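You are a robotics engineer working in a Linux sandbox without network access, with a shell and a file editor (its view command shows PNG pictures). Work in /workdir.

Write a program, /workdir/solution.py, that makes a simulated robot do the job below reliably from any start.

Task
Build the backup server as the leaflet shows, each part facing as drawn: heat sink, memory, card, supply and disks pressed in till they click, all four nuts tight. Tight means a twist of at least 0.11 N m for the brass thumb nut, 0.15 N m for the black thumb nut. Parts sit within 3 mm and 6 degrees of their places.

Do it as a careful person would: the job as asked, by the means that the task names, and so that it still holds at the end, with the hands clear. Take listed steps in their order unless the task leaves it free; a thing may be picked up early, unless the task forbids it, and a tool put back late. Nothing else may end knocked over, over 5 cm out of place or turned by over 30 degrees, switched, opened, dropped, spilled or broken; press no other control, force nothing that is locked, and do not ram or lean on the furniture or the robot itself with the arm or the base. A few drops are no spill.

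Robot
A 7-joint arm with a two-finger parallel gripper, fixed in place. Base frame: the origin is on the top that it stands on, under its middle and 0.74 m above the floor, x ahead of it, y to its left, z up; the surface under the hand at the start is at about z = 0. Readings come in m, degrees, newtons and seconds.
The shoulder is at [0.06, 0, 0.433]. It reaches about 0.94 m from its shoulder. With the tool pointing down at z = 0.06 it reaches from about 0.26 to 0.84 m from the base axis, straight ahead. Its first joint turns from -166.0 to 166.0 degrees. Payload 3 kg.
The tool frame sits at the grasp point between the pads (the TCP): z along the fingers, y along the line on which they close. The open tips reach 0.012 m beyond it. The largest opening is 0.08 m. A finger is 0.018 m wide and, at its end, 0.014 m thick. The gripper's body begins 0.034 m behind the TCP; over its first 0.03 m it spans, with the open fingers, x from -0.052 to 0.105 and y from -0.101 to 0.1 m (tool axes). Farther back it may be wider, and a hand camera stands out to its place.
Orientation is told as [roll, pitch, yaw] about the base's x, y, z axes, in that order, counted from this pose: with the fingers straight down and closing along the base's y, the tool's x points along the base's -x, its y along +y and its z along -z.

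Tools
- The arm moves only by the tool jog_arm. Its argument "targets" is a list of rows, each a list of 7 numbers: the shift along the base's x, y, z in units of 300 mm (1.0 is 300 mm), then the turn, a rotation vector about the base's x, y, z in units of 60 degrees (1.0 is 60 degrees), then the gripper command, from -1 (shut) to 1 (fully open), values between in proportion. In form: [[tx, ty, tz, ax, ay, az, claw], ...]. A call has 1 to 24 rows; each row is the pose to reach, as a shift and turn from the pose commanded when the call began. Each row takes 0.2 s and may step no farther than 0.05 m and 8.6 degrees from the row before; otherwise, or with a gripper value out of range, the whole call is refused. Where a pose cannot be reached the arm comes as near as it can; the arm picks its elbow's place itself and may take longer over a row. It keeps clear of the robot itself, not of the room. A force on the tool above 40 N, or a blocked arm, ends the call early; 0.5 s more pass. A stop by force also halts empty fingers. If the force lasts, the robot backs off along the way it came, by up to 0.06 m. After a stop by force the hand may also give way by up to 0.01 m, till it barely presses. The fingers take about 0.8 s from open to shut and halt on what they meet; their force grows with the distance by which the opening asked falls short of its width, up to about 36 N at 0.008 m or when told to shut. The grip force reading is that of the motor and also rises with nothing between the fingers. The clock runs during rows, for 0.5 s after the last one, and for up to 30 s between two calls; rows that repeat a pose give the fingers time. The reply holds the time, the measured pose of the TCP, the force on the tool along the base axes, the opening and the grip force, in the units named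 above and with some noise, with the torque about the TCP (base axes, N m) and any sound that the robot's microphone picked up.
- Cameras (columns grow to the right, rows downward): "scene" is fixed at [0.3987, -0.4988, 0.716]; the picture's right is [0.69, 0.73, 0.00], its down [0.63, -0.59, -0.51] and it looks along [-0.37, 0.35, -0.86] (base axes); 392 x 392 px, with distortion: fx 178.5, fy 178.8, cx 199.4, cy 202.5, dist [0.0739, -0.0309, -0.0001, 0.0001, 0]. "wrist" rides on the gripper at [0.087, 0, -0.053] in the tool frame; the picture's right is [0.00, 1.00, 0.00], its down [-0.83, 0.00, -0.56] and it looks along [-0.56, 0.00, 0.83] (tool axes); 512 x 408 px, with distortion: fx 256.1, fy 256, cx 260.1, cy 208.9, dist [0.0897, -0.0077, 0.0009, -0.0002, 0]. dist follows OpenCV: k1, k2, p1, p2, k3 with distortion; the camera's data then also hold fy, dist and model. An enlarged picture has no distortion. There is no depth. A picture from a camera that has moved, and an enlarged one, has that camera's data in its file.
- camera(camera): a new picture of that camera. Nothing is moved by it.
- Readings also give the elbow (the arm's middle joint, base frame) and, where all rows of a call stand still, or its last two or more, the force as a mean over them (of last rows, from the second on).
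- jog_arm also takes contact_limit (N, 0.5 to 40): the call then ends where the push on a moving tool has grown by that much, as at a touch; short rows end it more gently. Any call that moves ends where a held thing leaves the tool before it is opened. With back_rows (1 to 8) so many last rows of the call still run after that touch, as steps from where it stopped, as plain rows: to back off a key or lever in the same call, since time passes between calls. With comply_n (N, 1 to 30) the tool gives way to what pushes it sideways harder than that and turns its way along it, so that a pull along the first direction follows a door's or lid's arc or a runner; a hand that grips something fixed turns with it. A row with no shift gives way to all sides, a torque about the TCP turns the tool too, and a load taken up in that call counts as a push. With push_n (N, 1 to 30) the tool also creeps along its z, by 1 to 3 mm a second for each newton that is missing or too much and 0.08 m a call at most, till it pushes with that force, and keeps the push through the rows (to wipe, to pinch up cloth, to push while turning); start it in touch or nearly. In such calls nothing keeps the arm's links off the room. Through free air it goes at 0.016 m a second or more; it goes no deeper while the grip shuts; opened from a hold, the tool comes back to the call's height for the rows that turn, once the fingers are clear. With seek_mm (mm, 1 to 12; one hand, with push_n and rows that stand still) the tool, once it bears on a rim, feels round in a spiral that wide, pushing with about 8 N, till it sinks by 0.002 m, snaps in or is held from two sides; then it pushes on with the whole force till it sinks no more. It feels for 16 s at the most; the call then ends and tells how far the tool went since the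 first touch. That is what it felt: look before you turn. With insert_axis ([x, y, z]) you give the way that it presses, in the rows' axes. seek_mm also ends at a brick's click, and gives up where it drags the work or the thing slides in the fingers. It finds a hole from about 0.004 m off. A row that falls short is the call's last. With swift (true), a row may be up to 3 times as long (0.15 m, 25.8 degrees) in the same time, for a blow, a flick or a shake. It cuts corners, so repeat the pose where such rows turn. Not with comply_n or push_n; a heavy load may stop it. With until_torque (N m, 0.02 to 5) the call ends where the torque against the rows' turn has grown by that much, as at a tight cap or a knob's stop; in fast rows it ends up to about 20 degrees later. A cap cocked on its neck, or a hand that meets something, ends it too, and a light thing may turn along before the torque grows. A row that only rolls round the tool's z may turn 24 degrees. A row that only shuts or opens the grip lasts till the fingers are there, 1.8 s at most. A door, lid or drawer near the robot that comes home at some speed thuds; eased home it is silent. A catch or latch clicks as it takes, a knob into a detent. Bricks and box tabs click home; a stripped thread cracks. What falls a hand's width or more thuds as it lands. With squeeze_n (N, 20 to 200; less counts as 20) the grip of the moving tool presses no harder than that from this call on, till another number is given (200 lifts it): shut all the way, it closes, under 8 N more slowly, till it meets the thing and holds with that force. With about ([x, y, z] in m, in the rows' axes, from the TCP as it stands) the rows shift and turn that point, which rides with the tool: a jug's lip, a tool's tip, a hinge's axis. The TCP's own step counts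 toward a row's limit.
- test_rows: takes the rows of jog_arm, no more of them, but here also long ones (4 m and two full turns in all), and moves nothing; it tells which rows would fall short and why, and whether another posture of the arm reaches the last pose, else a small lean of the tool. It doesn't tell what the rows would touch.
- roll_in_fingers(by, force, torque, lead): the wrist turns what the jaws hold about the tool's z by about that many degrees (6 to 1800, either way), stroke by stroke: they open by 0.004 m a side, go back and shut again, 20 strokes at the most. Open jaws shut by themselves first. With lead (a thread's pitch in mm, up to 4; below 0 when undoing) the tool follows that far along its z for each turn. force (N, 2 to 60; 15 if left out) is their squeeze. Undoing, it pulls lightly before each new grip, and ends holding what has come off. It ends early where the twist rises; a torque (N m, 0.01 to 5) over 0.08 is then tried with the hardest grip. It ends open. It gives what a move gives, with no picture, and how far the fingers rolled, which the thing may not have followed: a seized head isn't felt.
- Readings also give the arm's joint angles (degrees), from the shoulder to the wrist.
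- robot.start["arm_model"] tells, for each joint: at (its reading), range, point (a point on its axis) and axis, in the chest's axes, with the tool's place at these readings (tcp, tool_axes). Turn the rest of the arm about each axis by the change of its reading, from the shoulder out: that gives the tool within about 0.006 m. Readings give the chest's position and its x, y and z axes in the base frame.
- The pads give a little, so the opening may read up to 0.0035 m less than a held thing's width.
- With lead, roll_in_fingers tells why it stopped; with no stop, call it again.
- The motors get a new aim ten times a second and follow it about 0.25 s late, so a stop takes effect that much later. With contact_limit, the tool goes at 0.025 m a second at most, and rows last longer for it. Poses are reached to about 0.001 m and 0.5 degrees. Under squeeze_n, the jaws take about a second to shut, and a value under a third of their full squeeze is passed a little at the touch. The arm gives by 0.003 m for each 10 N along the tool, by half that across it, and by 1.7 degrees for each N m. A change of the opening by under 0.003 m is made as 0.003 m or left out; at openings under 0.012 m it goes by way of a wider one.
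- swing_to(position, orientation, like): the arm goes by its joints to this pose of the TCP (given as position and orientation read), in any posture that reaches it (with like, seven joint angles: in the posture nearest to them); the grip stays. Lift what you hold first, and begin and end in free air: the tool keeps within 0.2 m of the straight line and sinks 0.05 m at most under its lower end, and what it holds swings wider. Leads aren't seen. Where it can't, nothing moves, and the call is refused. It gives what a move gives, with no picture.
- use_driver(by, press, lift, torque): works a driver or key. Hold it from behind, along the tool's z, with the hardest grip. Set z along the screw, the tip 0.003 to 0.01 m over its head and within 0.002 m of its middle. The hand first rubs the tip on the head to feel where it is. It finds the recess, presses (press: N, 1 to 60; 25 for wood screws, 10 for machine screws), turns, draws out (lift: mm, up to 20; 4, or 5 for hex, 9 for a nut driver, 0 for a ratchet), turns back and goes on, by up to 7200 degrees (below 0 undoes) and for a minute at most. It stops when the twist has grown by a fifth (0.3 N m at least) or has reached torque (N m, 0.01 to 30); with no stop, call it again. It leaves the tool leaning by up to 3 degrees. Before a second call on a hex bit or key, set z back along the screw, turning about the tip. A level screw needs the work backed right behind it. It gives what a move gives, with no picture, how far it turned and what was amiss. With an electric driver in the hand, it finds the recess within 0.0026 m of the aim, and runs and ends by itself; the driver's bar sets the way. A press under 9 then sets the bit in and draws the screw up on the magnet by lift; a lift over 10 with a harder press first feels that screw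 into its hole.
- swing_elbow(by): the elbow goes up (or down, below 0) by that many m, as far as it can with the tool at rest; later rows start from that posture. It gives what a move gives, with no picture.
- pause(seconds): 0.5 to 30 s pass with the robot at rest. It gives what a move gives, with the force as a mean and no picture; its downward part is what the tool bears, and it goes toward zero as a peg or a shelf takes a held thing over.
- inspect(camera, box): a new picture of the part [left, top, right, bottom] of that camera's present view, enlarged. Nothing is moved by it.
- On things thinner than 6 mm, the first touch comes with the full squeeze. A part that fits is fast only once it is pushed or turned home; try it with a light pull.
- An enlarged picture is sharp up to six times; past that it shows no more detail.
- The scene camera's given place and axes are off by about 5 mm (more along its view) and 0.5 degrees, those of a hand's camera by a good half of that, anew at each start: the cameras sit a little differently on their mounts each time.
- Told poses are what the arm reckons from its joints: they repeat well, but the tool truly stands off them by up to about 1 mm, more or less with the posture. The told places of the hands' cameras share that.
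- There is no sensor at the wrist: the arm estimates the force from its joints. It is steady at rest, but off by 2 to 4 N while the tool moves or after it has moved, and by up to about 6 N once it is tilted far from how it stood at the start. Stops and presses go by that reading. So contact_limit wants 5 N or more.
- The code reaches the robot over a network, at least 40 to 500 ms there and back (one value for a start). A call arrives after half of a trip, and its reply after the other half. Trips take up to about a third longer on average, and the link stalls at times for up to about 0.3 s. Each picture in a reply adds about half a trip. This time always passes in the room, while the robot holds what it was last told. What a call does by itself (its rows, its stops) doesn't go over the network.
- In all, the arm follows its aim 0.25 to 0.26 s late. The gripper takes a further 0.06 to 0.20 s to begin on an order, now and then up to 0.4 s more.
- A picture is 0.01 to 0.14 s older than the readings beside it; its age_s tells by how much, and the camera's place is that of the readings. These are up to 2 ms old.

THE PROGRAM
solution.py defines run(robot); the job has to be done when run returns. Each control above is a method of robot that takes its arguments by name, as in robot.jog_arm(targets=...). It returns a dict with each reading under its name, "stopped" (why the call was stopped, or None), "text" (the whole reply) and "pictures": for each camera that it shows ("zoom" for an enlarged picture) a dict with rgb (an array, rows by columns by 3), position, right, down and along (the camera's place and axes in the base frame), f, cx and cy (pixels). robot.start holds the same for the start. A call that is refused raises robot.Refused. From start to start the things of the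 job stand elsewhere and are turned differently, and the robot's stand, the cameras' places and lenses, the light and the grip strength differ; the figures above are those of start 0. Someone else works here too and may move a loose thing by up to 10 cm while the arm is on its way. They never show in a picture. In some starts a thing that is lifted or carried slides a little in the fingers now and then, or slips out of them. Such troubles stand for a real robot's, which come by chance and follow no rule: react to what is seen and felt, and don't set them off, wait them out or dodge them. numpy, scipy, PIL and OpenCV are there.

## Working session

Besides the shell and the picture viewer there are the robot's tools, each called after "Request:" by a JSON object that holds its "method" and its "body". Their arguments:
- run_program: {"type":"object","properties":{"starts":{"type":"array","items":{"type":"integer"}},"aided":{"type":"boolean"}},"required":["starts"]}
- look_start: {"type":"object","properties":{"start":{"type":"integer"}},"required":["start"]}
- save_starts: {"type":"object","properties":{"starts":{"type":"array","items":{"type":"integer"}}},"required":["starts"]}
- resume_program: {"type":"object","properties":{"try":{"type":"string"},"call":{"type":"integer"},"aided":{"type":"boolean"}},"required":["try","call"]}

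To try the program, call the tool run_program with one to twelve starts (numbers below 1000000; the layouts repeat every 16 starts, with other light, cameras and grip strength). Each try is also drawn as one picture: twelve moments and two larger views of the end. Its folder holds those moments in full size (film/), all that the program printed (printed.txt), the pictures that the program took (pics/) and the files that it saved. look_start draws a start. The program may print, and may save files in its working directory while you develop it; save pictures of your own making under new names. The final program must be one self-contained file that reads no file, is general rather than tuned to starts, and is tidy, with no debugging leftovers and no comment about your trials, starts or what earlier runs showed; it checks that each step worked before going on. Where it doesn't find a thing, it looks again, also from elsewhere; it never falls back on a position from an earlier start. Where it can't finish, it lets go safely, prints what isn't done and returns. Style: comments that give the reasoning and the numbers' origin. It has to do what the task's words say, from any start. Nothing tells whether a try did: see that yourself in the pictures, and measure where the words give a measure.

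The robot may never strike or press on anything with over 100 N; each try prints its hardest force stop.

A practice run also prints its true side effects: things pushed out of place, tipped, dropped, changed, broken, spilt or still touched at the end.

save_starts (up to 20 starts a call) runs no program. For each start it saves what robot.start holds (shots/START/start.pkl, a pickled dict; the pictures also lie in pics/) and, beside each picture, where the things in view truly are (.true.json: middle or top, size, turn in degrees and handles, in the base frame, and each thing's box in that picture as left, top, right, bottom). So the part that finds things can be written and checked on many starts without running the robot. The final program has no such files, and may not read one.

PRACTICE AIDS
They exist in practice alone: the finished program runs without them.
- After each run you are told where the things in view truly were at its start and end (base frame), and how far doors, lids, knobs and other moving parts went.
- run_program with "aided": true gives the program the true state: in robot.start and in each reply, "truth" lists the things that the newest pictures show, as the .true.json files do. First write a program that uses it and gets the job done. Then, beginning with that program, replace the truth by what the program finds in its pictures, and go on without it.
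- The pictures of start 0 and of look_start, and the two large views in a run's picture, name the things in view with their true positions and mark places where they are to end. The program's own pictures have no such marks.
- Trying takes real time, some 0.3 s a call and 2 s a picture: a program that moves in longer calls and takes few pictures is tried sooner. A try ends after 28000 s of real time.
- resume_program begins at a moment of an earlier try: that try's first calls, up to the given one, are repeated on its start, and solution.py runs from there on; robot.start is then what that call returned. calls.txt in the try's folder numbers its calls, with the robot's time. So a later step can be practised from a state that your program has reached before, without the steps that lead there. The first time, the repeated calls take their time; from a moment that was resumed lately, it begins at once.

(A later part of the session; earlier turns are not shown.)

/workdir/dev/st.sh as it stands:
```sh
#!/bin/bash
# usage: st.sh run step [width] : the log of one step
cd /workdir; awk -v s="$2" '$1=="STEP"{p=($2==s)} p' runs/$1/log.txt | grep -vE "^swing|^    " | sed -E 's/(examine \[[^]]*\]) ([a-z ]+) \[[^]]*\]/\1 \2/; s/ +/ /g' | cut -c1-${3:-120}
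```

View /tmp/m.png

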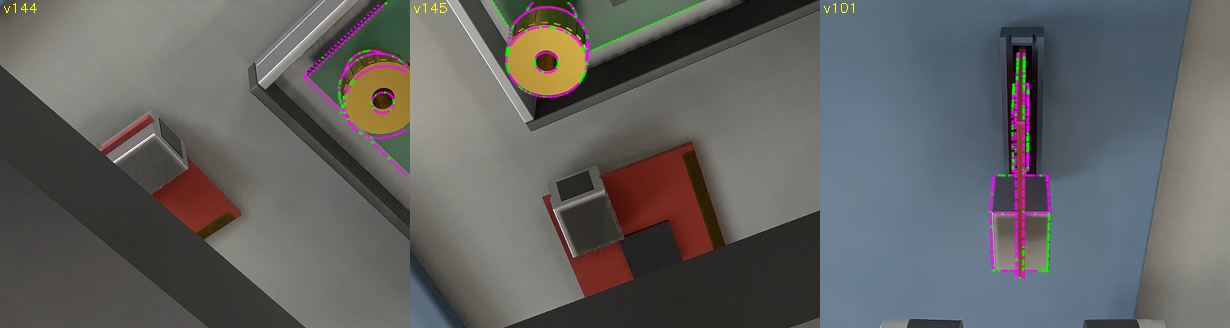

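```bash
cd /workdir; head -3 runs/040_start45/trace.txt | cut -c1-300; grep -n -i -E "force" runs/040_start45/trace.txt | grep -i -E "above|40 N|stop" | cut -c1-260 | head -30
```

```text
1 jog_arm 2 {} t 2.4 [484.4  92.6 330.2] [0.0, 0.0, 0.0] F [0.0, -0.1, 0.0] T [0.02, 0.02, 0.0] w 0.0 19.6 q [  9 -11   3 147   1  44  12] | mean force: [-0.07, -0.09, 0.0] / roll: [110.0, -230.0]
2 test_rows every row is in reach
3 jog_arm 11 {} t 5.4 [390.3   0.8 326.1] [0.1, 34.2, 0.1] F [1.5, -0.6, 1.6] T [0.2, 0.32, 0.04] w 0.0 19.7 q [  4  -7  -4 142   0  80   0] | roll: [120.0, -210.0]
108:108 jog_arm 12 {'contact_limit': 7} t 144.6 [222.9  95.8  44.5] [0.0, 0.0, -177.3] F [0.0, -1.0, 2.5] T [-0.18, 0.34, 0.27] w 0.0215 28.2 q [  -8   37   16  158 -144   16  -32] | roll: [30.0, -30.0] / stopped in row 12: the force on the tool changed by as 
152:152 jog_arm 11 {'contact_limit': 7} t 212.4 [185.1 131.   48.2] [0.1, 32.1, 18.1] F [0.0, 0.1, 2.0] T [0.11, 0.0, 0.14] w 0.0167 28.0 q [ 41  31   4 163  38  20 -13] | roll: [120.0, -10.0] / stopped in row 8: the force on the tool changed by as much as was
197:197 jog_arm 4 {'until_torque': 0.27} t 312.7 [183.8 130.8  44.5] [0.0, 23.8, -14.6] F [0.0, 1.7, -2.5] T [0.23, 0.22, -0.04] w 0.0169 28.0 q [  2  42  36 162  79  -6 -30] | roll: [0.0, -20.0] / stops so far: 1, the hardest at 50 N / stopped in row 4: the f
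198:198 jog_arm 8 {} t 315.6 [182.9 130.6  46.7] [-0.1, 23.6, 18.0] F [-1.8, 2.4, 3.8] T [0.11, 0.15, 0.07] w 0.0167 28.0 q [ 36  32  14 166  52   6 -22] | mean force: [-1.02, 0.92, 1.91] / roll: [60.0, 0.0] / stops so far: 1, the hardest at 50 N
200:200 jog_arm 8 {} t 320.8 [183.6 129.7  46.7] [-0.4, 23.9, 18.1] F [1.9, -2.0, 4.7] T [-0.02, 0.15, -0.11] w 0.0167 28.1 q [ 37  32  13 165  51   6 -21] | mean force: [0.98, -1.14, 2.17] / roll: [60.0, 0.0] / stops so far: 1, the hardest at 50 N
202:202 jog_arm 8 {} t 326.8 [182.6 129.6  45.7] [-0.1, 23.5, 18.1] F [0.4, -2.7, 1.2] T [-0.14, 0.16, -0.08] w 0.0167 28.3 q [ 35  33  14 166  52   5 -22] | mean force: [0.18, -1.67, -0.05] / roll: [50.0, 0.0] / stops so far: 1, the hardest at 50 N
204:204 jog_arm 8 {} t 332.6 [182.7 129.7  46.5] [0.1, 23.6, 18.2] F [-0.8, -2.1, 1.2] T [-0.1, 0.02, 0.08] w 0.0167 28.5 q [ 35  32  14 166  52   5 -22] | mean force: [-0.83, -0.55, 1.53] / roll: [50.0, 0.0] / stops so far: 1, the hardest at 50 N
205:205 jog_arm 4 {'until_torque': 0.27} t 334.5 [182.7 130.3  45.3] [0.1, 23.9, -14.0] F [-1.9, -1.2, -2.0] T [0.02, 0.37, -0.12] w 0.0169 27.5 q [  2  42  36 162  78  -6 -29] | roll: [0.0, -20.0] / stops so far: 2, the hardest at 50 N / stopped in row 4: the
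206:206 jog_arm 8 {} t 337.8 [182.5 129.4  45.3] [-0.1, 23.9, 17.8] F [0.3, -0.8, 1.6] T [-0.06, 0.15, 0.04] w 0.0169 27.9 q [ 36  33  14 165  51   6 -21] | mean force: [-0.01, 0.0, 0.28] / roll: [50.0, 0.0] / stops so far: 2, the hardest at 50 N
208:208 jog_arm 8 {} t 343.2 [182.6 129.4  45.4] [-0.3, 23.8, 17.7] F [0.8, -4.3, 2.8] T [0.16, 0.15, -0.05] w 0.0167 28.0 q [ 36  33  14 165  52   6 -21] | mean force: [0.4, -2.56, 1.8] / roll: [50.0, 0.0] / stops so far: 2, the hardest at 50 N
210:210 jog_arm 8 {} t 348.9 [182.8 129.3  46.1] [0.3, 23.5, 18.2] F [0.9, -2.0, 0.3] T [-0.14, 0.22, 0.02] w 0.0167 28.1 q [ 35  33  15 166  52   5 -23] | mean force: [0.41, -1.08, 0.58] / roll: [50.0, 0.0] / stops so far: 2, the hardest at 50 N
212:212 jog_arm 2 {} t 351.7 [183.4 128.6  44.6] [0.2, 24.0, -13.9] F [0.4, 0.0, 0.7] T [0.01, 0.32, 0.07] w 0.0239 0.1 q [  2  41  36 162  78  -5 -30] | mean force: [0.12, 0.81, 1.38] / roll: [0.0, -20.0] / stops so far: 2, the hardest at 50 N
220:220 jog_arm 6 {} t 362.8 [186.1 130.2  45.4] [0.2, 23.9, 17.4] F [-0.3, 1.2, 1.3] T [0.03, 0.3, -0.04] w 0.0167 28.4 q [ 36  32  13 165  53   7 -23] | mean force: [0.04, 0.81, 1.64] / roll: [60.0, 0.0] / stops so far: 2, the hardest at 50 N
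222:222 jog_arm 8 {} t 368.9 [186.1 129.9  45.4] [0.3, 23.8, 17.6] F [-0.6, 1.5, 0.9] T [0.14, 0.11, 0.07] w 0.0167 27.9 q [ 35  33  14 165  52   6 -22] | mean force: [-0.42, 0.46, 1.28] / roll: [60.0, 0.0] / stops so far: 2, the hardest at 50 N
224:224 jog_arm 8 {} t 374.5 [186.3 129.7  44.9] [0.0, 23.9, 17.2] F [0.2, 0.1, 1.5] T [0.09, -0.01, 0.02] w 0.0167 27.8 q [ 35  33  13 165  51   6 -21] | mean force: [0.09, -0.21, 0.63] / roll: [60.0, 0.0] / stops so far: 2, the hardest at 50 N
226:226 jog_arm 8 {} t 379.7 [186.  129.3  45. ] [-0.2, 23.7, 17.2] F [-2.4, 1.8, 0.9] T [0.03, 0.11, 0.0] w 0.0167 28.0 q [ 35  33  14 165  52   6 -21] | mean force: [-1.5, 0.81, 1.42] / roll: [60.0, 0.0] / stops so far: 2, the hardest at 50 N
228:228 jog_arm 8 {} t 385.3 [185.8 129.5  44.9] [-0.1, 23.7, 17.3] F [-1.2, -1.2, 3.1] T [0.08, 0.13, -0.04] w 0.0167 28.0 q [ 35  33  14 165  51   5 -21] | mean force: [-1.06, -1.15, 1.58] / roll: [60.0, 0.0] / stops so far: 2, the hardest at 50 N
229:229 jog_arm 4 {'until_torque': 0.27} t 387.1 [187.3 130.3  43.7] [0.1, 23.6, -14.6] F [1.0, -1.0, -3.3] T [0.03, 0.16, -0.05] w 0.0169 27.9 q [  2  41  35 162  78  -5 -29] | roll: [10.0, -20.0] / stops so far: 3, the hardest at 50 N / stopped in row 4: the
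230:230 jog_arm 8 {} t 390.0 [186.1 129.6  45.8] [-0.1, 23.8, 17.5] F [0.2, -1.7, 2.0] T [0.12, 0.25, 0.07] w 0.0167 27.7 q [ 35  32  13 165  51   6 -21] | mean force: [0.06, -1.13, 2.07] / roll: [60.0, 0.0] / stops so far: 3, the hardest at 50 N
232:232 jog_arm 8 {} t 395.6 [186.  129.1  45.4] [-0.1, 23.5, 17.4] F [0.9, -0.7, 1.2] T [0.02, 0.18, 0.17] w 0.0167 28.5 q [ 35  33  14 165  51   5 -21] | mean force: [0.63, -0.55, 1.36] / roll: [60.0, 0.0] / stops so far: 3, the hardest at 50 N
234:234 jog_arm 8 {} t 401.3 [185.8 129.   45.5] [-0.3, 24.0, 17.2] F [1.3, -2.8, 2.2] T [-0.07, 0.12, -0.06] w 0.0167 28.1 q [ 36  32  13 165  51   6 -21] | mean force: [0.53, -1.48, 1.21] / roll: [60.0, 0.0] / stops so far: 3, the hardest at 50 N
235:235 jog_arm 4 {'until_torque': 0.27} t 403.0 [187.2 130.4  44.1] [0.2, 23.6, -12.7] F [0.0, -0.6, -2.3] T [0.15, 0.24, -0.1] w 0.0169 28.2 q [  5  40  34 162  76  -4 -28] | roll: [10.0, -20.0] / stops so far: 4, the hardest at 59 N / stopped in row 4: the 
236:236 jog_arm 8 {} t 406.3 [186.3 129.4  45.5] [0.1, 24.0, 17.3] F [0.5, -1.4, 1.4] T [0.01, 0.24, 0.08] w 0.0167 28.4 q [ 35  32  13 165  50   6 -21] | mean force: [0.33, -0.47, 1.77] / roll: [60.0, 0.0] / stops so far: 4, the hardest at 59 N
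237:237 jog_arm 4 {'until_torque': 0.27} t 408.1 [186.7 131.1  44.5] [0.4, 23.5, -14.0] F [-1.1, -0.8, 0.7] T [0.08, 0.34, 0.07] w 0.0169 27.9 q [  1  42  36 162  77  -6 -29] | roll: [10.0, -20.0] / stops so far: 5, the hardest at 59 N / stopped in row 4: the 
238:238 jog_arm 8 {} t 412.0 [186.  129.1  45.4] [-0.2, 24.0, 17.2] F [-0.5, 2.4, 1.9] T [-0.01, 0.09, 0.05] w 0.0169 27.6 q [ 36  32  13 165  50   6 -20] | mean force: [-0.29, 1.57, 1.75] / roll: [60.0, 0.0] / stops so far: 5, the hardest at 59 N
240:240 jog_arm 8 {} t 418.0 [185.8 128.5  45.4] [0.0, 23.7, 17.2] F [0.9, -3.8, 2.2] T [0.14, 0.27, 0.03] w 0.0167 27.9 q [ 34  33  14 165  51   6 -21] | mean force: [0.98, -2.24, 1.34] / roll: [60.0, 0.0] / stops so far: 5, the hardest at 59 N
241:241 jog_arm 4 {'until_torque': 0.27} t 419.8 [186.5 129.9  44.4] [0.2, 23.9, -14.6] F [-1.8, 0.4, -1.0] T [0.06, 0.33, -0.02] w 0.0169 27.6 q [  2  41  35 162  77  -4 -28] | roll: [10.0, -20.0] / stops so far: 6, the hardest at 59 N / stopped in row 4: the
242:242 jog_arm 8 {} t 423.2 [186.2 128.6  44.7] [-0.2, 24.0, 17.2] F [0.8, -3.5, 0.3] T [0.18, -0.02, 0.12] w 0.0167 27.6 q [ 35  33  13 165  50   6 -21] | mean force: [0.2, -2.27, 0.92] / roll: [60.0, 0.0] / stops so far: 6, the hardest at 59 N
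244:244 jog_arm 8 {} t 428.4 [186.4 128.8  45.4] [-0.6, 24.0, 16.8] F [1.3, -3.4, 4.5] T [0.04, 0.31, -0.11] w 0.0167 27.9 q [ 36  32  13 165  50   6 -20] | mean force: [1.35, -2.31, 2.51] / roll: [60.0, 0.0] / stops so far: 6, the hardest at 59 N
246:246 jog_arm 8 {} t 433.8 [186.5 128.4  44.4] [-0.5, 24.0, 17.2] F [1.3, -1.9, 0.8] T [-0.04, 0.29, 0.15] w 0.0167 28.1 q [ 35  33  13 165  49   6 -19] | mean force: [0.87, -0.82, 0.92] / roll: [60.0, 0.0] / stops so far: 6, the hardest at 59 N
```

```bash
cd /workdir; grep -E "stopped in" runs/040_start45/trace.txt | grep -v "as much as" | grep -v "torque against" | sed -E 's/ T \[[^]]*\]//; s/roll: \[[^]]*\] \///' | cut -c1-330 | head -24; echo; sed -n 783,794p runs/040_start45/trace.txt | cut -c1-170; for r in runs/040_*; do echo $r $(grep -o "stops so far: [0-9]*, the hardest at [0-9]* N" $r/trace.txt | tail -1); done; dev/st.sh 040_start45 1 | head -20;  dev/st.sh 040_start45 2 | head -20
```

```text
197 jog_arm 4 {'until_torque': 0.27} t 312.7 [183.8 130.8  44.5] [0.0, 23.8, -14.6] F [0.0, 1.7, -2.5] w 0.0169 28.0 q [  2  42  36 162  79  -6 -30] |  stops so far: 1, the hardest at 50 N / stopped in row 4: the force on the tool passed its limit at 50 N (the readings are from after the stop); the commanded pose is now the meas
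205 jog_arm 4 {'until_torque': 0.27} t 334.5 [182.7 130.3  45.3] [0.1, 23.9, -14.0] F [-1.9, -1.2, -2.0] w 0.0169 27.5 q [  2  42  36 162  78  -6 -29] |  stops so far: 2, the hardest at 50 N / stopped in row 4: the force on the tool passed its limit at 48 N (the readings are from after the stop); the commanded pose is now the me
229 jog_arm 4 {'until_torque': 0.27} t 387.1 [187.3 130.3  43.7] [0.1, 23.6, -14.6] F [1.0, -1.0, -3.3] w 0.0169 27.9 q [  2  41  35 162  78  -5 -29] |  stops so far: 3, the hardest at 50 N / stopped in row 4: the force on the tool passed its limit at 50 N (the readings are from after the stop); the commanded pose is now the mea
235 jog_arm 4 {'until_torque': 0.27} t 403.0 [187.2 130.4  44.1] [0.2, 23.6, -12.7] F [0.0, -0.6, -2.3] w 0.0169 28.2 q [  5  40  34 162  76  -4 -28] |  stops so far: 4, the hardest at 59 N / stopped in row 4: the force on the tool passed its limit at 59 N (the readings are from after the stop); the commanded pose is now the mea
237 jog_arm 4 {'until_torque': 0.27} t 408.1 [186.7 131.1  44.5] [0.4, 23.5, -14.0] F [-1.1, -0.8, 0.7] w 0.0169 27.9 q [  1  42  36 162  77  -6 -29] |  stops so far: 5, the hardest at 59 N / stopped in row 4: the force on the tool passed its limit at 49 N (the readings are from after the stop); the commanded pose is now the mea
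241 jog_arm 4 {'until_torque': 0.27} t 419.8 [186.5 129.9  44.4] [0.2, 23.9, -14.6] F [-1.8, 0.4, -1.0] w 0.0169 27.6 q [  2  41  35 162  77  -4 -28] |  stops so far: 6, the hardest at 59 N / stopped in row 4: the force on the tool passed its limit at 53 N (the readings are from after the stop); the commanded pose is now the mea
265 jog_arm 4 {'until_torque': 0.27} t 471.6 [190.7 129.8  43.2] [0.0, 23.6, -15.4] F [-0.2, 0.0, -0.3] w 0.0169 28.4 q [  1  41  35 163  71  -6 -23] |  stops so far: 7, the hardest at 59 N / stopped in row 4: the force on the tool passed its limit at 54 N (the readings are from after the stop); the commanded pose is now the mea
267 jog_arm 4 {'until_torque': 0.27} t 477.3 [190.5 129.6  43.4] [0.3, 23.8, -15.3] F [-0.9, -1.0, -0.7] w 0.0171 27.6 q [  0  41  36 163  70  -6 -22] |  stops so far: 8, the hardest at 59 N / stopped in row 4: the force on the tool passed its limit at 47 N (the readings are from after the stop); the commanded pose is now the me
269 jog_arm 4 {'until_torque': 0.27} t 483.6 [190.3 129.1  43.3] [0.4, 23.7, -15.0] F [-0.2, -0.7, -0.3] w 0.0169 28.0 q [ -1  42  36 164  68  -6 -21] |  stops so far: 9, the hardest at 59 N / stopped in row 4: the force on the tool passed its limit at 55 N (the readings are from after the stop); the commanded pose is now the me
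271 jog_arm 4 {'until_torque': 0.27} t 488.3 [191.5 129.9  42.6] [0.3, 23.5, -15.0] F [-1.2, -1.4, -1.1] w 0.0169 27.9 q [ -1  42  36 164  67  -7 -20] |  stops so far: 10, the hardest at 63 N / stopped in row 4: the force on the tool passed its limit at 63 N (the readings are from after the stop); the commanded pose is now the m
273 jog_arm 4 {'until_torque': 0.27} t 493.9 [190.5 129.3  43.3] [0.1, 24.2, -15.1] F [-0.7, -0.1, 0.5] w 0.0169 28.3 q [  0  41  35 164  66  -5 -18] |  stops so far: 11, the hardest at 63 N / stopped in row 4: the force on the tool passed its limit at 57 N (the readings are from after the stop); the commanded pose is now the me
275 jog_arm 4 {'until_torque': 0.27} t 499.7 [191.4 129.7  43. ] [0.2, 23.8, -7.0] F [-0.6, -1.9, -1.2] w 0.0169 27.3 q [ 10  38  29 164  60  -1 -17] |  stops so far: 12, the hardest at 63 N / stopped in row 4: the force on the tool passed its limit at 63 N (the readings are from after the stop); the commanded pose is now the me
277 jog_arm 4 {'until_torque': 0.27} t 504.7 [190.  129.6  42.9] [0.1, 23.7, -11.4] F [1.5, 0.0, -2.8] w 0.0175 27.6 q [  4  40  33 165  62  -4 -17] |  stops so far: 13, the hardest at 63 N / stopped in row 4: the force on the tool passed its limit at 62 N (the readings are from after the stop); the commanded pose is now the mea
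280 jog_arm 8 {} t 510.6 [190.4 129.3  42.6] [0.2, 23.6, -15.2] F [-0.2, 0.4, -0.3] w 0.0274 0.1 q [ -2  42  36 165  62  -7 -15] |  stops so far: 14, the hardest at 79 N / stopped in row 1: the force on the tool passed its limit at 79 N (the readings are from after the stop); the commanded pose is now the measured one
289 jog_arm 4 {'until_torque': 0.27} t 530.7 [191.5 129.5  42.1] [0.2, 23.8, -9.2] F [-0.7, -1.2, -0.3] w 0.0169 27.3 q [  8  38  30 164  64  -2 -20] |  stops so far: 15, the hardest at 79 N / stopped in row 4: the force on the tool passed its limit at 72 N (the readings are from after the stop); the commanded pose is now the me
310 jog_arm 4 {'until_torque': 0.27} t 573.7 [193.6 130.2  41.6] [0.2, 23.6, -3.1] F [1.1, -1.9, 0.1] w 0.0169 27.4 q [ 14  37  26 164  58   0 -17] |  stops so far: 16, the hardest at 79 N / stopped in row 4: the force on the tool passed its limit at 50 N (the readings are from after the stop); the commanded pose is now the meas
328 jog_arm 4 {'until_torque': 0.27} t 619.8 [193.5 129.   41.1] [0.1, 23.4, -15.8] F [-0.4, 0.3, 0.3] w 0.0169 27.5 q [ -2  42  35 165  60  -7 -13] |  stops so far: 17, the hardest at 79 N / stopped in row 4: the force on the tool passed its limit at 50 N (the readings are from after the stop); the commanded pose is now the mea
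363 jog_arm 4 {'until_torque': 0.27} t 692.4 [193.9 128.4  41. ] [0.5, 23.7, -6.3] F [-0.8, 0.2, 3.1] w 0.0167 28.6 q [  8  38  29 165  54  -2 -13] |  stops so far: 17, the hardest at 79 N / stopped in row 4: the torque grew by the amount asked; the commanded pose is now the measured one
365 jog_arm 4 {'until_torque': 0.27} t 696.6 [194.4 128.6  41.1] [0.2, 23.6, -7.8] F [-3.7, 2.9, 1.6] w 0.0169 27.8 q [  7  38  29 165  54  -2 -12] |  stops so far: 17, the hardest at 79 N / stopped in row 4: the torque grew by the amount asked; the commanded pose is now the measured one
369 jog_arm 4 {'until_torque': 0.27} t 706.4 [193.9 128.9  41.2] [0.2, 23.6, -6.5] F [0.1, 3.1, 2.5] w 0.0167 27.9 q [  8  38  28 165  53  -2 -12] |  stops so far: 17, the hardest at 79 N / stopped in row 4: the torque grew by the amount asked; the commanded pose is now the measured one
373 jog_arm 4 {'until_torque': 0.27} t 715.9 [193.9 128.9  41.4] [0.0, 23.6, -4.0] F [0.2, 0.1, 1.3] w 0.0167 28.0 q [ 11  37  26 166  50  -1 -10] |  stops so far: 17, the hardest at 79 N / stopped in row 3: the torque grew by the amount asked; the commanded pose is now the measured one
389 jog_arm 4 {'until_torque': 0.27} t 745.9 [195.4 129.2  41.6] [0.1, 23.5, -6.5] F [-1.6, -0.5, 4.2] w 0.0167 28.3 q [  8  38  28 166  48  -2  -8] |  stops so far: 17, the hardest at 79 N / stopped in row 4: the torque grew by the amount asked; the commanded pose is now the measured one
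391 jog_arm 4 {'until_torque': 0.27} t 750.1 [195.8 129.2  41.9] [0.0, 23.5, -6.4] F [1.4, 0.6, 2.9] w 0.0167 28.2 q [  8  38  28 166  48  -2  -8] |  stops so far: 17, the hardest at 79 N / stopped in row 4: the torque grew by the amount asked; the commanded pose is now the measured one
393 jog_arm 4 {'until_torque': 0.27} t 755.0 [195.3 129.   42. ] [0.4, 23.6, -15.1] F [-0.5, 0.5, 1.3] w 0.0171 28.3 q [ -2  41  34 166  50  -7  -6] |  stops so far: 17, the hardest at 79 N / stopped in row 4: the torque grew by the amount asked; the commanded pose is now the measured one

783 jog_arm 5 {} t 1523.0 [228.7 252.   61.6] [-0.1, 0.2, 178.4] F [-1.4, -1.7, 1.6] T [0.08, 0.19, 0.08] w 0.0232 0.0 q [ 58  36   6 138 147  -7  98] | roll: [40.0, -100
784 jog_arm 2 {} t 1524.1 [229.  252.6  67.5] [-0.1, 0.2, 178.4] F [-0.2, -1.8, 0.1] T [0.11, 0.35, -0.07] w 0.0232 0.1 q [ 57  35   7 138 147  -8  97] | roll: [40.0, -10
785 jog_arm 2 {} t 1525.2 [228.9 252.4  68.8] [-0.1, 0.2, 178.4] F [-0.3, -1.3, 0.0] T [0.06, 0.34, -0.21] w 0.0232 0.1 q [ 57  35   7 139 147  -8  97] | roll: [40.0, -10
786 jog_arm 2 {} t 1526.3 [228.8 252.6  69.6] [-0.1, 0.2, 178.4] F [-0.3, -1.4, 0.0] T [0.07, 0.32, -0.2] w 0.0232 0.0 q [ 57  34   8 139 147  -8  97] | roll: [40.0, -280
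787 jog_arm 6 {'contact_limit': 7} t 1528.1 [228.7 252.5  50.6] [-0.1, 0.2, 178.5] F [0.5, -0.8, 2.1] T [0.15, 0.39, -0.01] w 0.0232 0.1 q [ 60  38   5 137 147  -6  98] |
788 jog_arm 2 {} t 1529.4 [228.8 252.4  50.6] [-0.1, 0.2, 178.5] F [0.5, -1.0, 2.3] T [0.14, 0.39, -0.02] w 0.0135 27.6 q [ 60  38   5 137 147  -6  98] | mean force: [0.5
789 jog_arm 6 {} t 1531.3 [228.5 252.5  75.2] [-0.1, 0.2, 178.5] F [-0.6, -0.3, -0.5] T [0.09, 0.21, -0.14] w 0.0135 27.6 q [ 56  34   8 139 147  -9  97] | roll: [40.0, -
790 test_rows every row is in reach
791 jog_arm 5 {} t 1533.3 [228.8 252.4 114.8] [-0.1, 0.2, 178.5] F [-0.1, -0.4, 0.5] T [-0.12, 0.29, -0.1] w 0.0135 27.9 q [ 48  27  16 141 148 -14  95] | mean force: [-0
792 test_rows every row is in reach
793 jog_arm 11 {} t 1535.4 [236.6 184.5 121.2] [-0.4, 0.2, 179.4] F [-1.3, -0.3, -0.1] T [-0.08, 0.22, -0.1] w 0.0 21.4 q [ 43  22  14 152 145  -9  91] | roll: [50.0, -36
794 jog_arm 2 {} t 1536.5 [236.6 184.5 121.2] [-0.4, 0.2, 179.5] F [-1.5, 0.0, -0.3] T [-0.12, 0.22, -0.1] w 0.0 20.8 q [ 43  22  14 151 145  -9  91] | mean force: [-1.53
runs/040_start33 stops so far: 1, the hardest at 40 N
runs/040_start34
runs/040_start36
runs/040_start37
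runs/040_start38 stops so far: 1, the hardest at 45 N
runs/040_start39
runs/040_start40 stops so far: 4, the hardest at 67 N
runs/040_start41
runs/040_start42
runs/040_start43 stops so far: 1, the hardest at 40 N
runs/040_start45 stops so far: 17, the hardest at 79 N
runs/040_start46
STEP 1 brass thumb nut
choose brass thumb nut 4.02 cost 1.78 width 17.50 lean 32 yaw 18 2498
 examine ['v049'] brass thumb nut [149.89 239.78 8.25] 0 0.00
pick brass thumb nut off plan [-0.03 0.41 0.1 ] [0.02 0. 0. ]
 gripped 16.70 [0.36 0.13 0.72]
 load v050 0.71 [-0.01 -0.32 0.43] [-0.1 0.32 0.34]
 depth -0.27 1.76
 base v051 0.64 0.64 [-0.24 0.16 0.02] [-0.04 -0.14 -0.08]
 lowered [ 0.27 -0.03 4.29] [0. 0.1 2. ]
 seated v052 0.64 [ 0.46 0.3 -0.14] [ 0.48 -0.75 -1.22]
turning 3.36 cost 1.20 lean 24 yaw 2 room 16
 base v053 0.65 0.65 [ 0.23 0.13 -0.14] [-0.01 -0.09 0.04]
 nut v054 0.65 [ 0.38 -0.03 5.04]
 base v055 0.65 0.65 [ 3.52 -0.57 0.01] [-0.03 -0.06 -0.61]
 nut v056 0.65 [0.41 0.17 4.01]
 base v057 0.64 0.64 [ 4.62 -0.65 -0.04] [ 0.06 -0.05 -0.72]
 nut v058 0.66 [0.32 0.49 2.92]
 base v059 0.62 0.62 [ 2.63 -0.29 0.05] [-0.01 -0.08 -0.51]
 nut v060 0.64 [0.25 0.86 1.63]
 base v061 0.64 0.64 [ 0.32 -0.75 -0.21] [-0.04 -0.06 -0.01]
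STEP 2 brass thumb nut
choose brass thumb nut 1.87 cost 1.80 width 22.10 lean 0 yaw -70 5374
 examine ['v069'] brass thumb nut [ 51.03 315.89 8.94] 20 90.00
pick brass thumb nut off plan [1.03 0.57 0.19] [-0.01 0.02 0.14]
 gripped 21.90 [ 1.07 -0.36 0.06]
 rough v070 [0.83, 0.83, 0.83, 0.1, 0.09, 0.16, 0.15, 0.13, 0.15, 0.23, 0.2, 0.23, 0.83, 0.82, 0.84, 0.21, 0.22, 0.2, 0.
TROUBLE 450 the brass thumb nut has turned in the fingers
 examine ['v071', 'v072'] brass thumb nut [305.11 396.86 16.73] -40 90.00
 closer v071 2 0.76 0.71 [314. 390. 17.] 142 90
 examine ['v071', 'v072'] brass thumb nut [321.12 382.07 8.7 ] 141 90.00
 closer v071 2 0.35 0.33 [312. 387. 17.] -118 93
 examine ['v071', 'v072'] brass thumb nut [305.11 396.86 16.72] 135 90.00
 closer v071 2 0.76 0.71 [314. 390. 17.] 142 90
choose brass thumb nut 2.86 cost 2.48 width 17.50 lean 60 yaw 180 4736
 examine ['v071', 'v072', 'v073'] brass thumb nut [305.15 396.92 16.83] 137 90.00
pick brass thumb nut off plan [0.14 0.2 0.1 ] [-0. -0. 0.44]
 gripped 16.90 [ 0.23 -0.32 -0.22]
 load v074 0.68 [-1.03 0.66 1.13] [ 0.14 -0.05 -0.14]
 depth 0.51 1.76
 lowered [0.47 0.27 1.71] [-3.3 -1. 4.5]
```

```bash
cd /workdir; for r in runs/036_* runs/040_*; do echo "== $r: $(grep -v -E 'built|^Not done' $r/printed.txt | sed -E 's/^([a-z ]+): (the )?/\1:/' | cut -c1-60 | head -5 | tr '\n' '|')"; done
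```

```text
== runs/036_start0: 
== runs/036_start1: black thumb nut:black thumb nut is no longer where it was|black thumb nut:fingers met something beside the black thumb|black thumb nut:fingers met something beside the black thumb|
== runs/036_start13: mainboard:mainboard is no longer where it was|black thumb nut:black thumb nut is not seen the same way twi|black thumb nut:black thumb nut is not seen the same way twi|
== runs/036_start2: brass thumb nut:fingers did not close on the brass thumb nut|brass thumb nut:brass thumb nut is no longer where it was|brass thumb nut:brass thumb nut is not to be found|brass thumb nut:brass thumb nut is not to be found|brass thumb nut:brass thumb nut is not to be found|
== runs/036_start4: brass thumb nut:part slipped out of the fingers|processor:part slipped out of the fingers|processor:fingers did not close on the processor|processor:processor is no longer where it was|processor:fingers did not close on the processor|
== runs/036_start7: brass thumb nut:brass thumb nut is no longer where it was|processor:part slipped out of the fingers|processor:found no clear way to [ 0.109 -0.268  0.097]|processor:found no clear way to [ 0.109 -0.268  0.097]|processor:found no clear way to [ 0.109 -0.268  0.097]|
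== runs/036_start8: fan:fan has slid in the fingers|blue disk:part slipped out of the fingers|
== runs/036_start9: heat sink:heat sink does not go in|heat sink:found no clear way to [ 0.206 -0.005  0.072]|blue disk:part slipped out of the fingers|blue disk:no grip suits the blue disk|blue disk:no grip suits the blue disk|
== runs/040_start33: 
== runs/040_start34: brass thumb nut:brass thumb nut had to be moved to get a gri|
== runs/040_start36: processor:processor has slid in the fingers|memory module:part slipped out of the fingers|memory module:memory module had to be moved to get a grip on|memory module:memory module has turned in the fingers|memory module:memory module has turned in the fingers|
== runs/040_start37: power supply:part slipped out of the fingers|blue disk:part slipped out of the fingers|blue disk:part slipped out of the fingers|
== runs/040_start38: fan:found no clear way to [0.265 0.044 0.089]|
== runs/040_start39: 
== runs/040_start40: memory module:part slipped out of the fingers|memory module:memory module has turned in the fingers|memory module:memory module had to be moved to get a grip on|memory module:part slipped out of the fingers|memory module:fingers did not close on the memory module|
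== runs/040_start41: processor:processor has slid in the fingers|processor:processor has slid in the fingers|
== runs/040_start42: brass thumb nut:brass thumb nut is no longer where it was|brass thumb nut:brass thumb nut has turned in the fingers|
== runs/040_start43: black thumb nut:fingers did not close on the black thumb nut|black thumb nut:black thumb nut had to be moved to get a gri|
== runs/040_start45: brass thumb nut:brass thumb nut has turned in the fingers|card:part slipped out of the fingers|card:no grip suits the card|card:no grip suits the card|Stopped: the card is not to be found|
== runs/040_start46: brass thumb nut:brass thumb nut has turned in the fingers|
```

```bash
cd /workdir; dev/st.sh 040_start40 6 130 | grep -vE "^ (check|edges|hunch|examine|slid|depth)" | head -130
```

```text
STEP 6 memory module
choose memory module 6.00 cost 0.00 width 68.00 lean 0 yaw -44 4
pick memory module off plan [1.59 0.65 0.09] [0. 0.01 0.11]
 gripped 67.30 [ 0.17 -0.3 -0.39]
TROUBLE 583 the part slipped out of the fingers
 closer v099 2 0.76 0.76 [536. 43. 16.] 72 76
 closer v099 2 0.76 0.76 [536. 43. 16.] -108 76
 closer v099 2 0.76 0.76 [536. 43. 16.] 72 76
choose memory module 2.25 cost 2.41 width 69.00 lean 78 yaw 72 555
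pick memory module off plan [ 0.1 -0.09 0.28] [-0.04 0.97 -0.21]
 gripped 66.80 [-0.35 0.22 -0.35]
 rough v102 [0.7, 0.7, 0.7, 0.07, 0.14, 0.07, 0.04, 0.06, 0.06, 0.07, 0.08, 0.07, 0.7, 0.71, 0.7, 0.1, 0.09, 0.1, 0.12, 0.14, 0.12
 load v103 0.70 [-0.76 -0.16 -0.01] [ 0.09 -0.01 -0.12]
 lowered [-0.28 -0.08 -0.21] [1.8 0. 1.1]
choose memory module 2.11 cost 1.80 width 69.00 lean -90 yaw 72 1474
pick memory module off plan [ 2.13 -0.78 0. ] [-0.09 -0.13 0.03]
 gripped 67.00 [ 0.18 0.24 -1.74]
 rough v105 [0.65, 0.65, 0.65, 0.15, 0.13, 0.15, 0.07, 0.08, 0.05, 0.16, 0.11, 0.15, 0.65, 0.65, 0.64, 0.11, 0.09, 0.09, 0.1, 0.12
 load v106 0.72 [ 0.72 -2.07 0.66] [0.71 0.27 0.19]
 lowered [ 0.25 -0.15 0.45] [ 2.9 1.1 -0.6]
choose memory module -0.88 cost 4.47 width 45.03 lean 23 yaw -123 1456
pick memory module off plan [ 1.12 1.9 -0.31] [ 0.25 0.03 -0.05]
 gripped 28.80 [ 0.48 -0.79 -1.15]
 rough v108 [0.04, 0.13, 0.47, 0.24, 0.19, 0.26, 0.06, 0.06, 0.06, 0.06, 0.07, 0.08, 0.47, 0.47, 0.71, 0.06, 0.05, 0.05, 0.04, 0.0
TROUBLE 726 the memory module has turned in the fingers
 closer v109 2 0.77 0.77 [646. 124. 9.] 10 89
 closer v109 2 0.78 0.78 [646. 124. 9.] -170 90
 closer v109 2 0.78 0.78 [646. 124. 9.] -170 90
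shove memory module [651.84 89.12 21.05] [-11.46 65. 0. ] False 0 0
 shoved [639.3 153.6 21. ] [0.4 1.3 1.4] None
TROUBLE 754 the memory module had to be moved to get a grip on it
 closer v111 2 0.01 0.01 [646. 124. 9.] -170 90
 closer v121 2 0.78 0.78 [643. 184. 9.] 1 90
 closer v121 2 0.78 0.78 [643. 184. 9.] -179 90
 closer v121 2 0.78 0.78 [643. 184. 9.] -179 90
choose memory module 2.44 cost 2.47 width 69.00 lean -90 yaw 76 478
pick memory module off plan [ 0.04 -0.02 0.58] [-0. -0.01 0.02]
 gripped 66.80 [ 0.56 -0.43 -0.99]
 rough v124 [0.77, 0.77, 0.77, 0.13, 0.13, 0.11, 0.06, 0.08, 0.07, 0.11, 0.11, 0.11, 0.77, 0.78, 0.76, 0.07, 0.1, 0.09, 0.05, 0.04
TROUBLE 809 the part slipped out of the fingers
 closer v133 2 0.81 0.81 [397. 101. 17.] -119 90
 closer v133 2 0.81 0.81 [397. 101. 17.] 61 90
 closer v133 2 0.82 0.82 [397. 101. 17.] 61 90
choose memory module 0.00 cost 3.77 width 45.03 lean -24 yaw 46 2584
pick memory module off plan [-0.07 -0.01 0.17] [-0.18 -0.08 0.1 ]
 gripped 0.00 [-0.31 0.63 6.35]
TROUBLE 847 the fingers did not close on the memory module
 closer v136 2 0.52 0.52 [382. 109. 8.] 38 90
 closer v136 2 0.52 0.52 [382. 109. 8.] -142 90
 closer v136 2 0.07 0.06 [397. 101. 17.] 61 90
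 closer v146 2 0.57 0.57 [382. 109. 9.] 38 90
 closer v146 2 0.55 0.55 [382. 109. 9.] -141 94
 closer v146 2 0.56 0.56 [382. 109. 9.] 38 95
 closer v156 2 0.72 0.72 [382. 109. 9.] 38 92
 closer v156 2 0.70 0.70 [382. 109. 9.] -142 94
 closer v156 2 0.18 0.18 [375. 114. 19.] -141 153
choose memory module -0.71 cost 3.67 width 45.03 lean 26 yaw -126 1872
pick memory module off plan [-0.1 0.03 0.29] [-1.39 -0.59 -0.32]
 gripped 0.00 [ 1.42 -0.61 4.47]
TROUBLE 918 the fingers did not close on the memory module
 closer v159 2 0.51 0.51 [371. 114. 8.] 54 90
 closer v159 2 0.51 0.51 [371. 114. 8.] -126 90
 closer v159 2 0.53 0.53 [371. 114. 8.] 54 86
 closer v169 2 0.57 0.57 [371. 114. 8.] 54 88
 closer v169 2 0.57 0.57 [371. 115. 8.] -126 93
 closer v169 2 0.56 0.56 [371. 114. 8.] 55 93
 closer v171 2 0.58 0.58 [371. 114. 9.] 54 92
 closer v171 2 0.58 0.58 [371. 114. 9.] -126 92
 closer v171 2 0.46 0.46 [372. 115. 3.] 53 90
choose memory module 0.98 cost 2.67 width 30.00 lean 0 yaw -110 1070
pick memory module off plan [-0.71 0.77 -0.49] [-2.6 -3.32 -0.84]
 gripped 28.50 [-0.28 0.1 -0.03]
 rough v190 [0.74, 0.74, 0.74, 0.13, 0.18, 0.15, 0.06, 0.06, 0.08, 0.06, 0.05, 0.06, 0.74, 0.73, 0.75, 0.08, 0.05, 0.06, 0.06, 0.0
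 load v191 0.72 [0.06 0.19 0.17] [-0.04 0.04 -0.12]
 lowered [ 0.53 -0.63 -0.11] [1.2 0.3 2.9]
choose memory module 0.56 cost 2.87 width 30.00 lean 0 yaw -50 1337
pick memory module off plan [-0.02 -0.12 0. ] [ 0. 0.09 -0.05]
 gripped 28.80 [ 0.29 0.16 -1.28]
 rough v193 [0.72, 0.72, 0.72, 0.11, 0.13, 0.1, 0.08, 0.06, 0.05, 0.13, 0.08, 0.11, 0.72, 0.72, 0.73, 0.07, 0.06, 0.08, 0.1, 0.08,
TROUBLE 1047 the memory module has turned in the fingers
 closer v194 2 0.77 0.72 [618. 117. 9.] -169 89
 closer v194 2 0.76 0.71 [618. 117. 9.] 11 89
 closer v194 2 0.77 0.72 [618. 117. 9.] -169 89
shove memory module [618.03 117.48 26.67] [ 56.38 -20.52 0. ] True 0 0
 shoved [626.4 115.5 24.6] [ 0.3 -0.5 -0.6] stopped in row 4: the force on the tool passed its limit at 40 N (the readings are fro
TROUBLE 1089 the memory module had to be moved to get a grip on it
 closer v196 2 0.77 0.77 [625. 116. 9.] -169 89
 closer v196 2 0.76 0.76 [625. 116. 9.] 11 89
 closer v196 2 0.76 0.76 [625. 116. 9.] -169 89
shove memory module [624.63 116.13 26.63] [30. 51.96 0. ] True 0 0
 shoved [654.4 167.6 24.2] [-1.1 -5.4 6. ] None
TROUBLE 1110 the memory module had to be moved to get a grip on it
 closer v198 2 0.16 0.16 [629. 129. 42.] 96 90
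 closer v198 2 0.13 0.13 [633. 129. 42.] 157 87
 closer v198 2 0.04 0.03 [625. 116. 9.] -169 89
 closer v208 2 0.79 0.79 [644. 147. 9.] -168 90
 closer v208 2 0.79 0.79 [644. 147. 9.] 12 90
 closer v208 2 0.79 0.79 [644. 147. 9.] 12 90
choose memory module 2.51 cost 2.47 width 69.00 lean -90 yaw 72 399
pick memory module off plan [ 0.03 -0. -0.51] [ 0.66 0.09 -0.02]
 gripped 66.80 [ 0.21 -0.18 0.3 ]
 rough v211 [0.76, 0.76, 0.76, 0.15, 0.13, 0.12, 0.1, 0.12, 0.05, 0.11, 0.11, 0.1, 0.76, 0.77, 0.76, 0.1, 0.11, 0.13, 0.06, 0.06, 
 load v212 0.75 [ 0.42 0.32 -0.29] [-0.09 0.06 0.09]
 lowered [-0.24 -0.64 -0.29] [-0.3 1.2 0.5]
choose memory module 2.11 cost 1.80 width 69.00 lean 90 yaw 72 1030
pick memory module off plan [2.6 0.05 0.14] [-0.04 0.11 -0.08]
 gripped 67.00 [-0.06 -0.25 -1.93]
 rough v214 [0.66, 0.66, 0.66, 0.17, 0.12, 0.11, 0.1, 0.05, 0.07, 0.08, 0.09, 0.14, 0.66, 0.66, 0.67, 0.1, 0.1, 0.11, 0.11, 0.09, 
 load v215 0.68 [-0.05 0.37 -0.53] [ 0.02 -0.02 -0.16]
 lowered [-0.39 -0.1 0.18] [1.4 1.3 1.3]
choose memory module -0.90 cost 4.47 width 45.03 lean -23 yaw -123 1566
pick memory module off plan [0.37 0.85 0.1 ] [-0.12 -0.02 0.07]
 gripped 28.80 [ 0.3 -0.67 -1.51]
 rough v217 [0.05, 0.07, 0.42, 0.12, 0.22, 0.16, 0.07, 0.08, 0.07, 0.04, 0.06, 0.06, 0.42, 0.48, 0.63, 0.07, 0.07, 0.06, 0.1, 0.08
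TROUBLE 1251 the memory module has turned in the fingers
 closer v226 2 0.76 0.70 [636. 121. 9.] -169 91
 closer v226 2 0.76 0.71 [636. 121. 9.] 11 91
 closer v226 2 0.76 0.70 [636. 121. 9.] 11 91
shove memory module [636.21 120.84 26.8 ] [-56.38 20.52 0. ] True 0 0
 shoved [581.9 139.3 24.3] [ 3.8 -3.2 7.8] None
TROUBLE 1296 the memory module had to be moved to get a grip on it
 closer v228 2 0.02 0.01 [636. 121. 9.] 11 91
 closer v238 2 0.74 0.74 [590. 138. 8.] -170 92
 closer v238 2 0.73 0.73 [590. 138. 8.] 10 91
 closer v238 2 0.74 0.74 [590. 138. 8.] -170 91
shove memory module [590.08 137.89 26.56] [10.42 59.09 0. ] True 0 0
 shoved [599.1 197. 24.1] [-0.3 -5.3 8.5] None
TROUBLE 1339 the memory module had to be moved to get a grip on it
 closer v240 2 0.33 0.28 [584. 152. 35.] 98 91
 closer v240 2 0.28 0.24 [584. 148. 41.] -82 89
```

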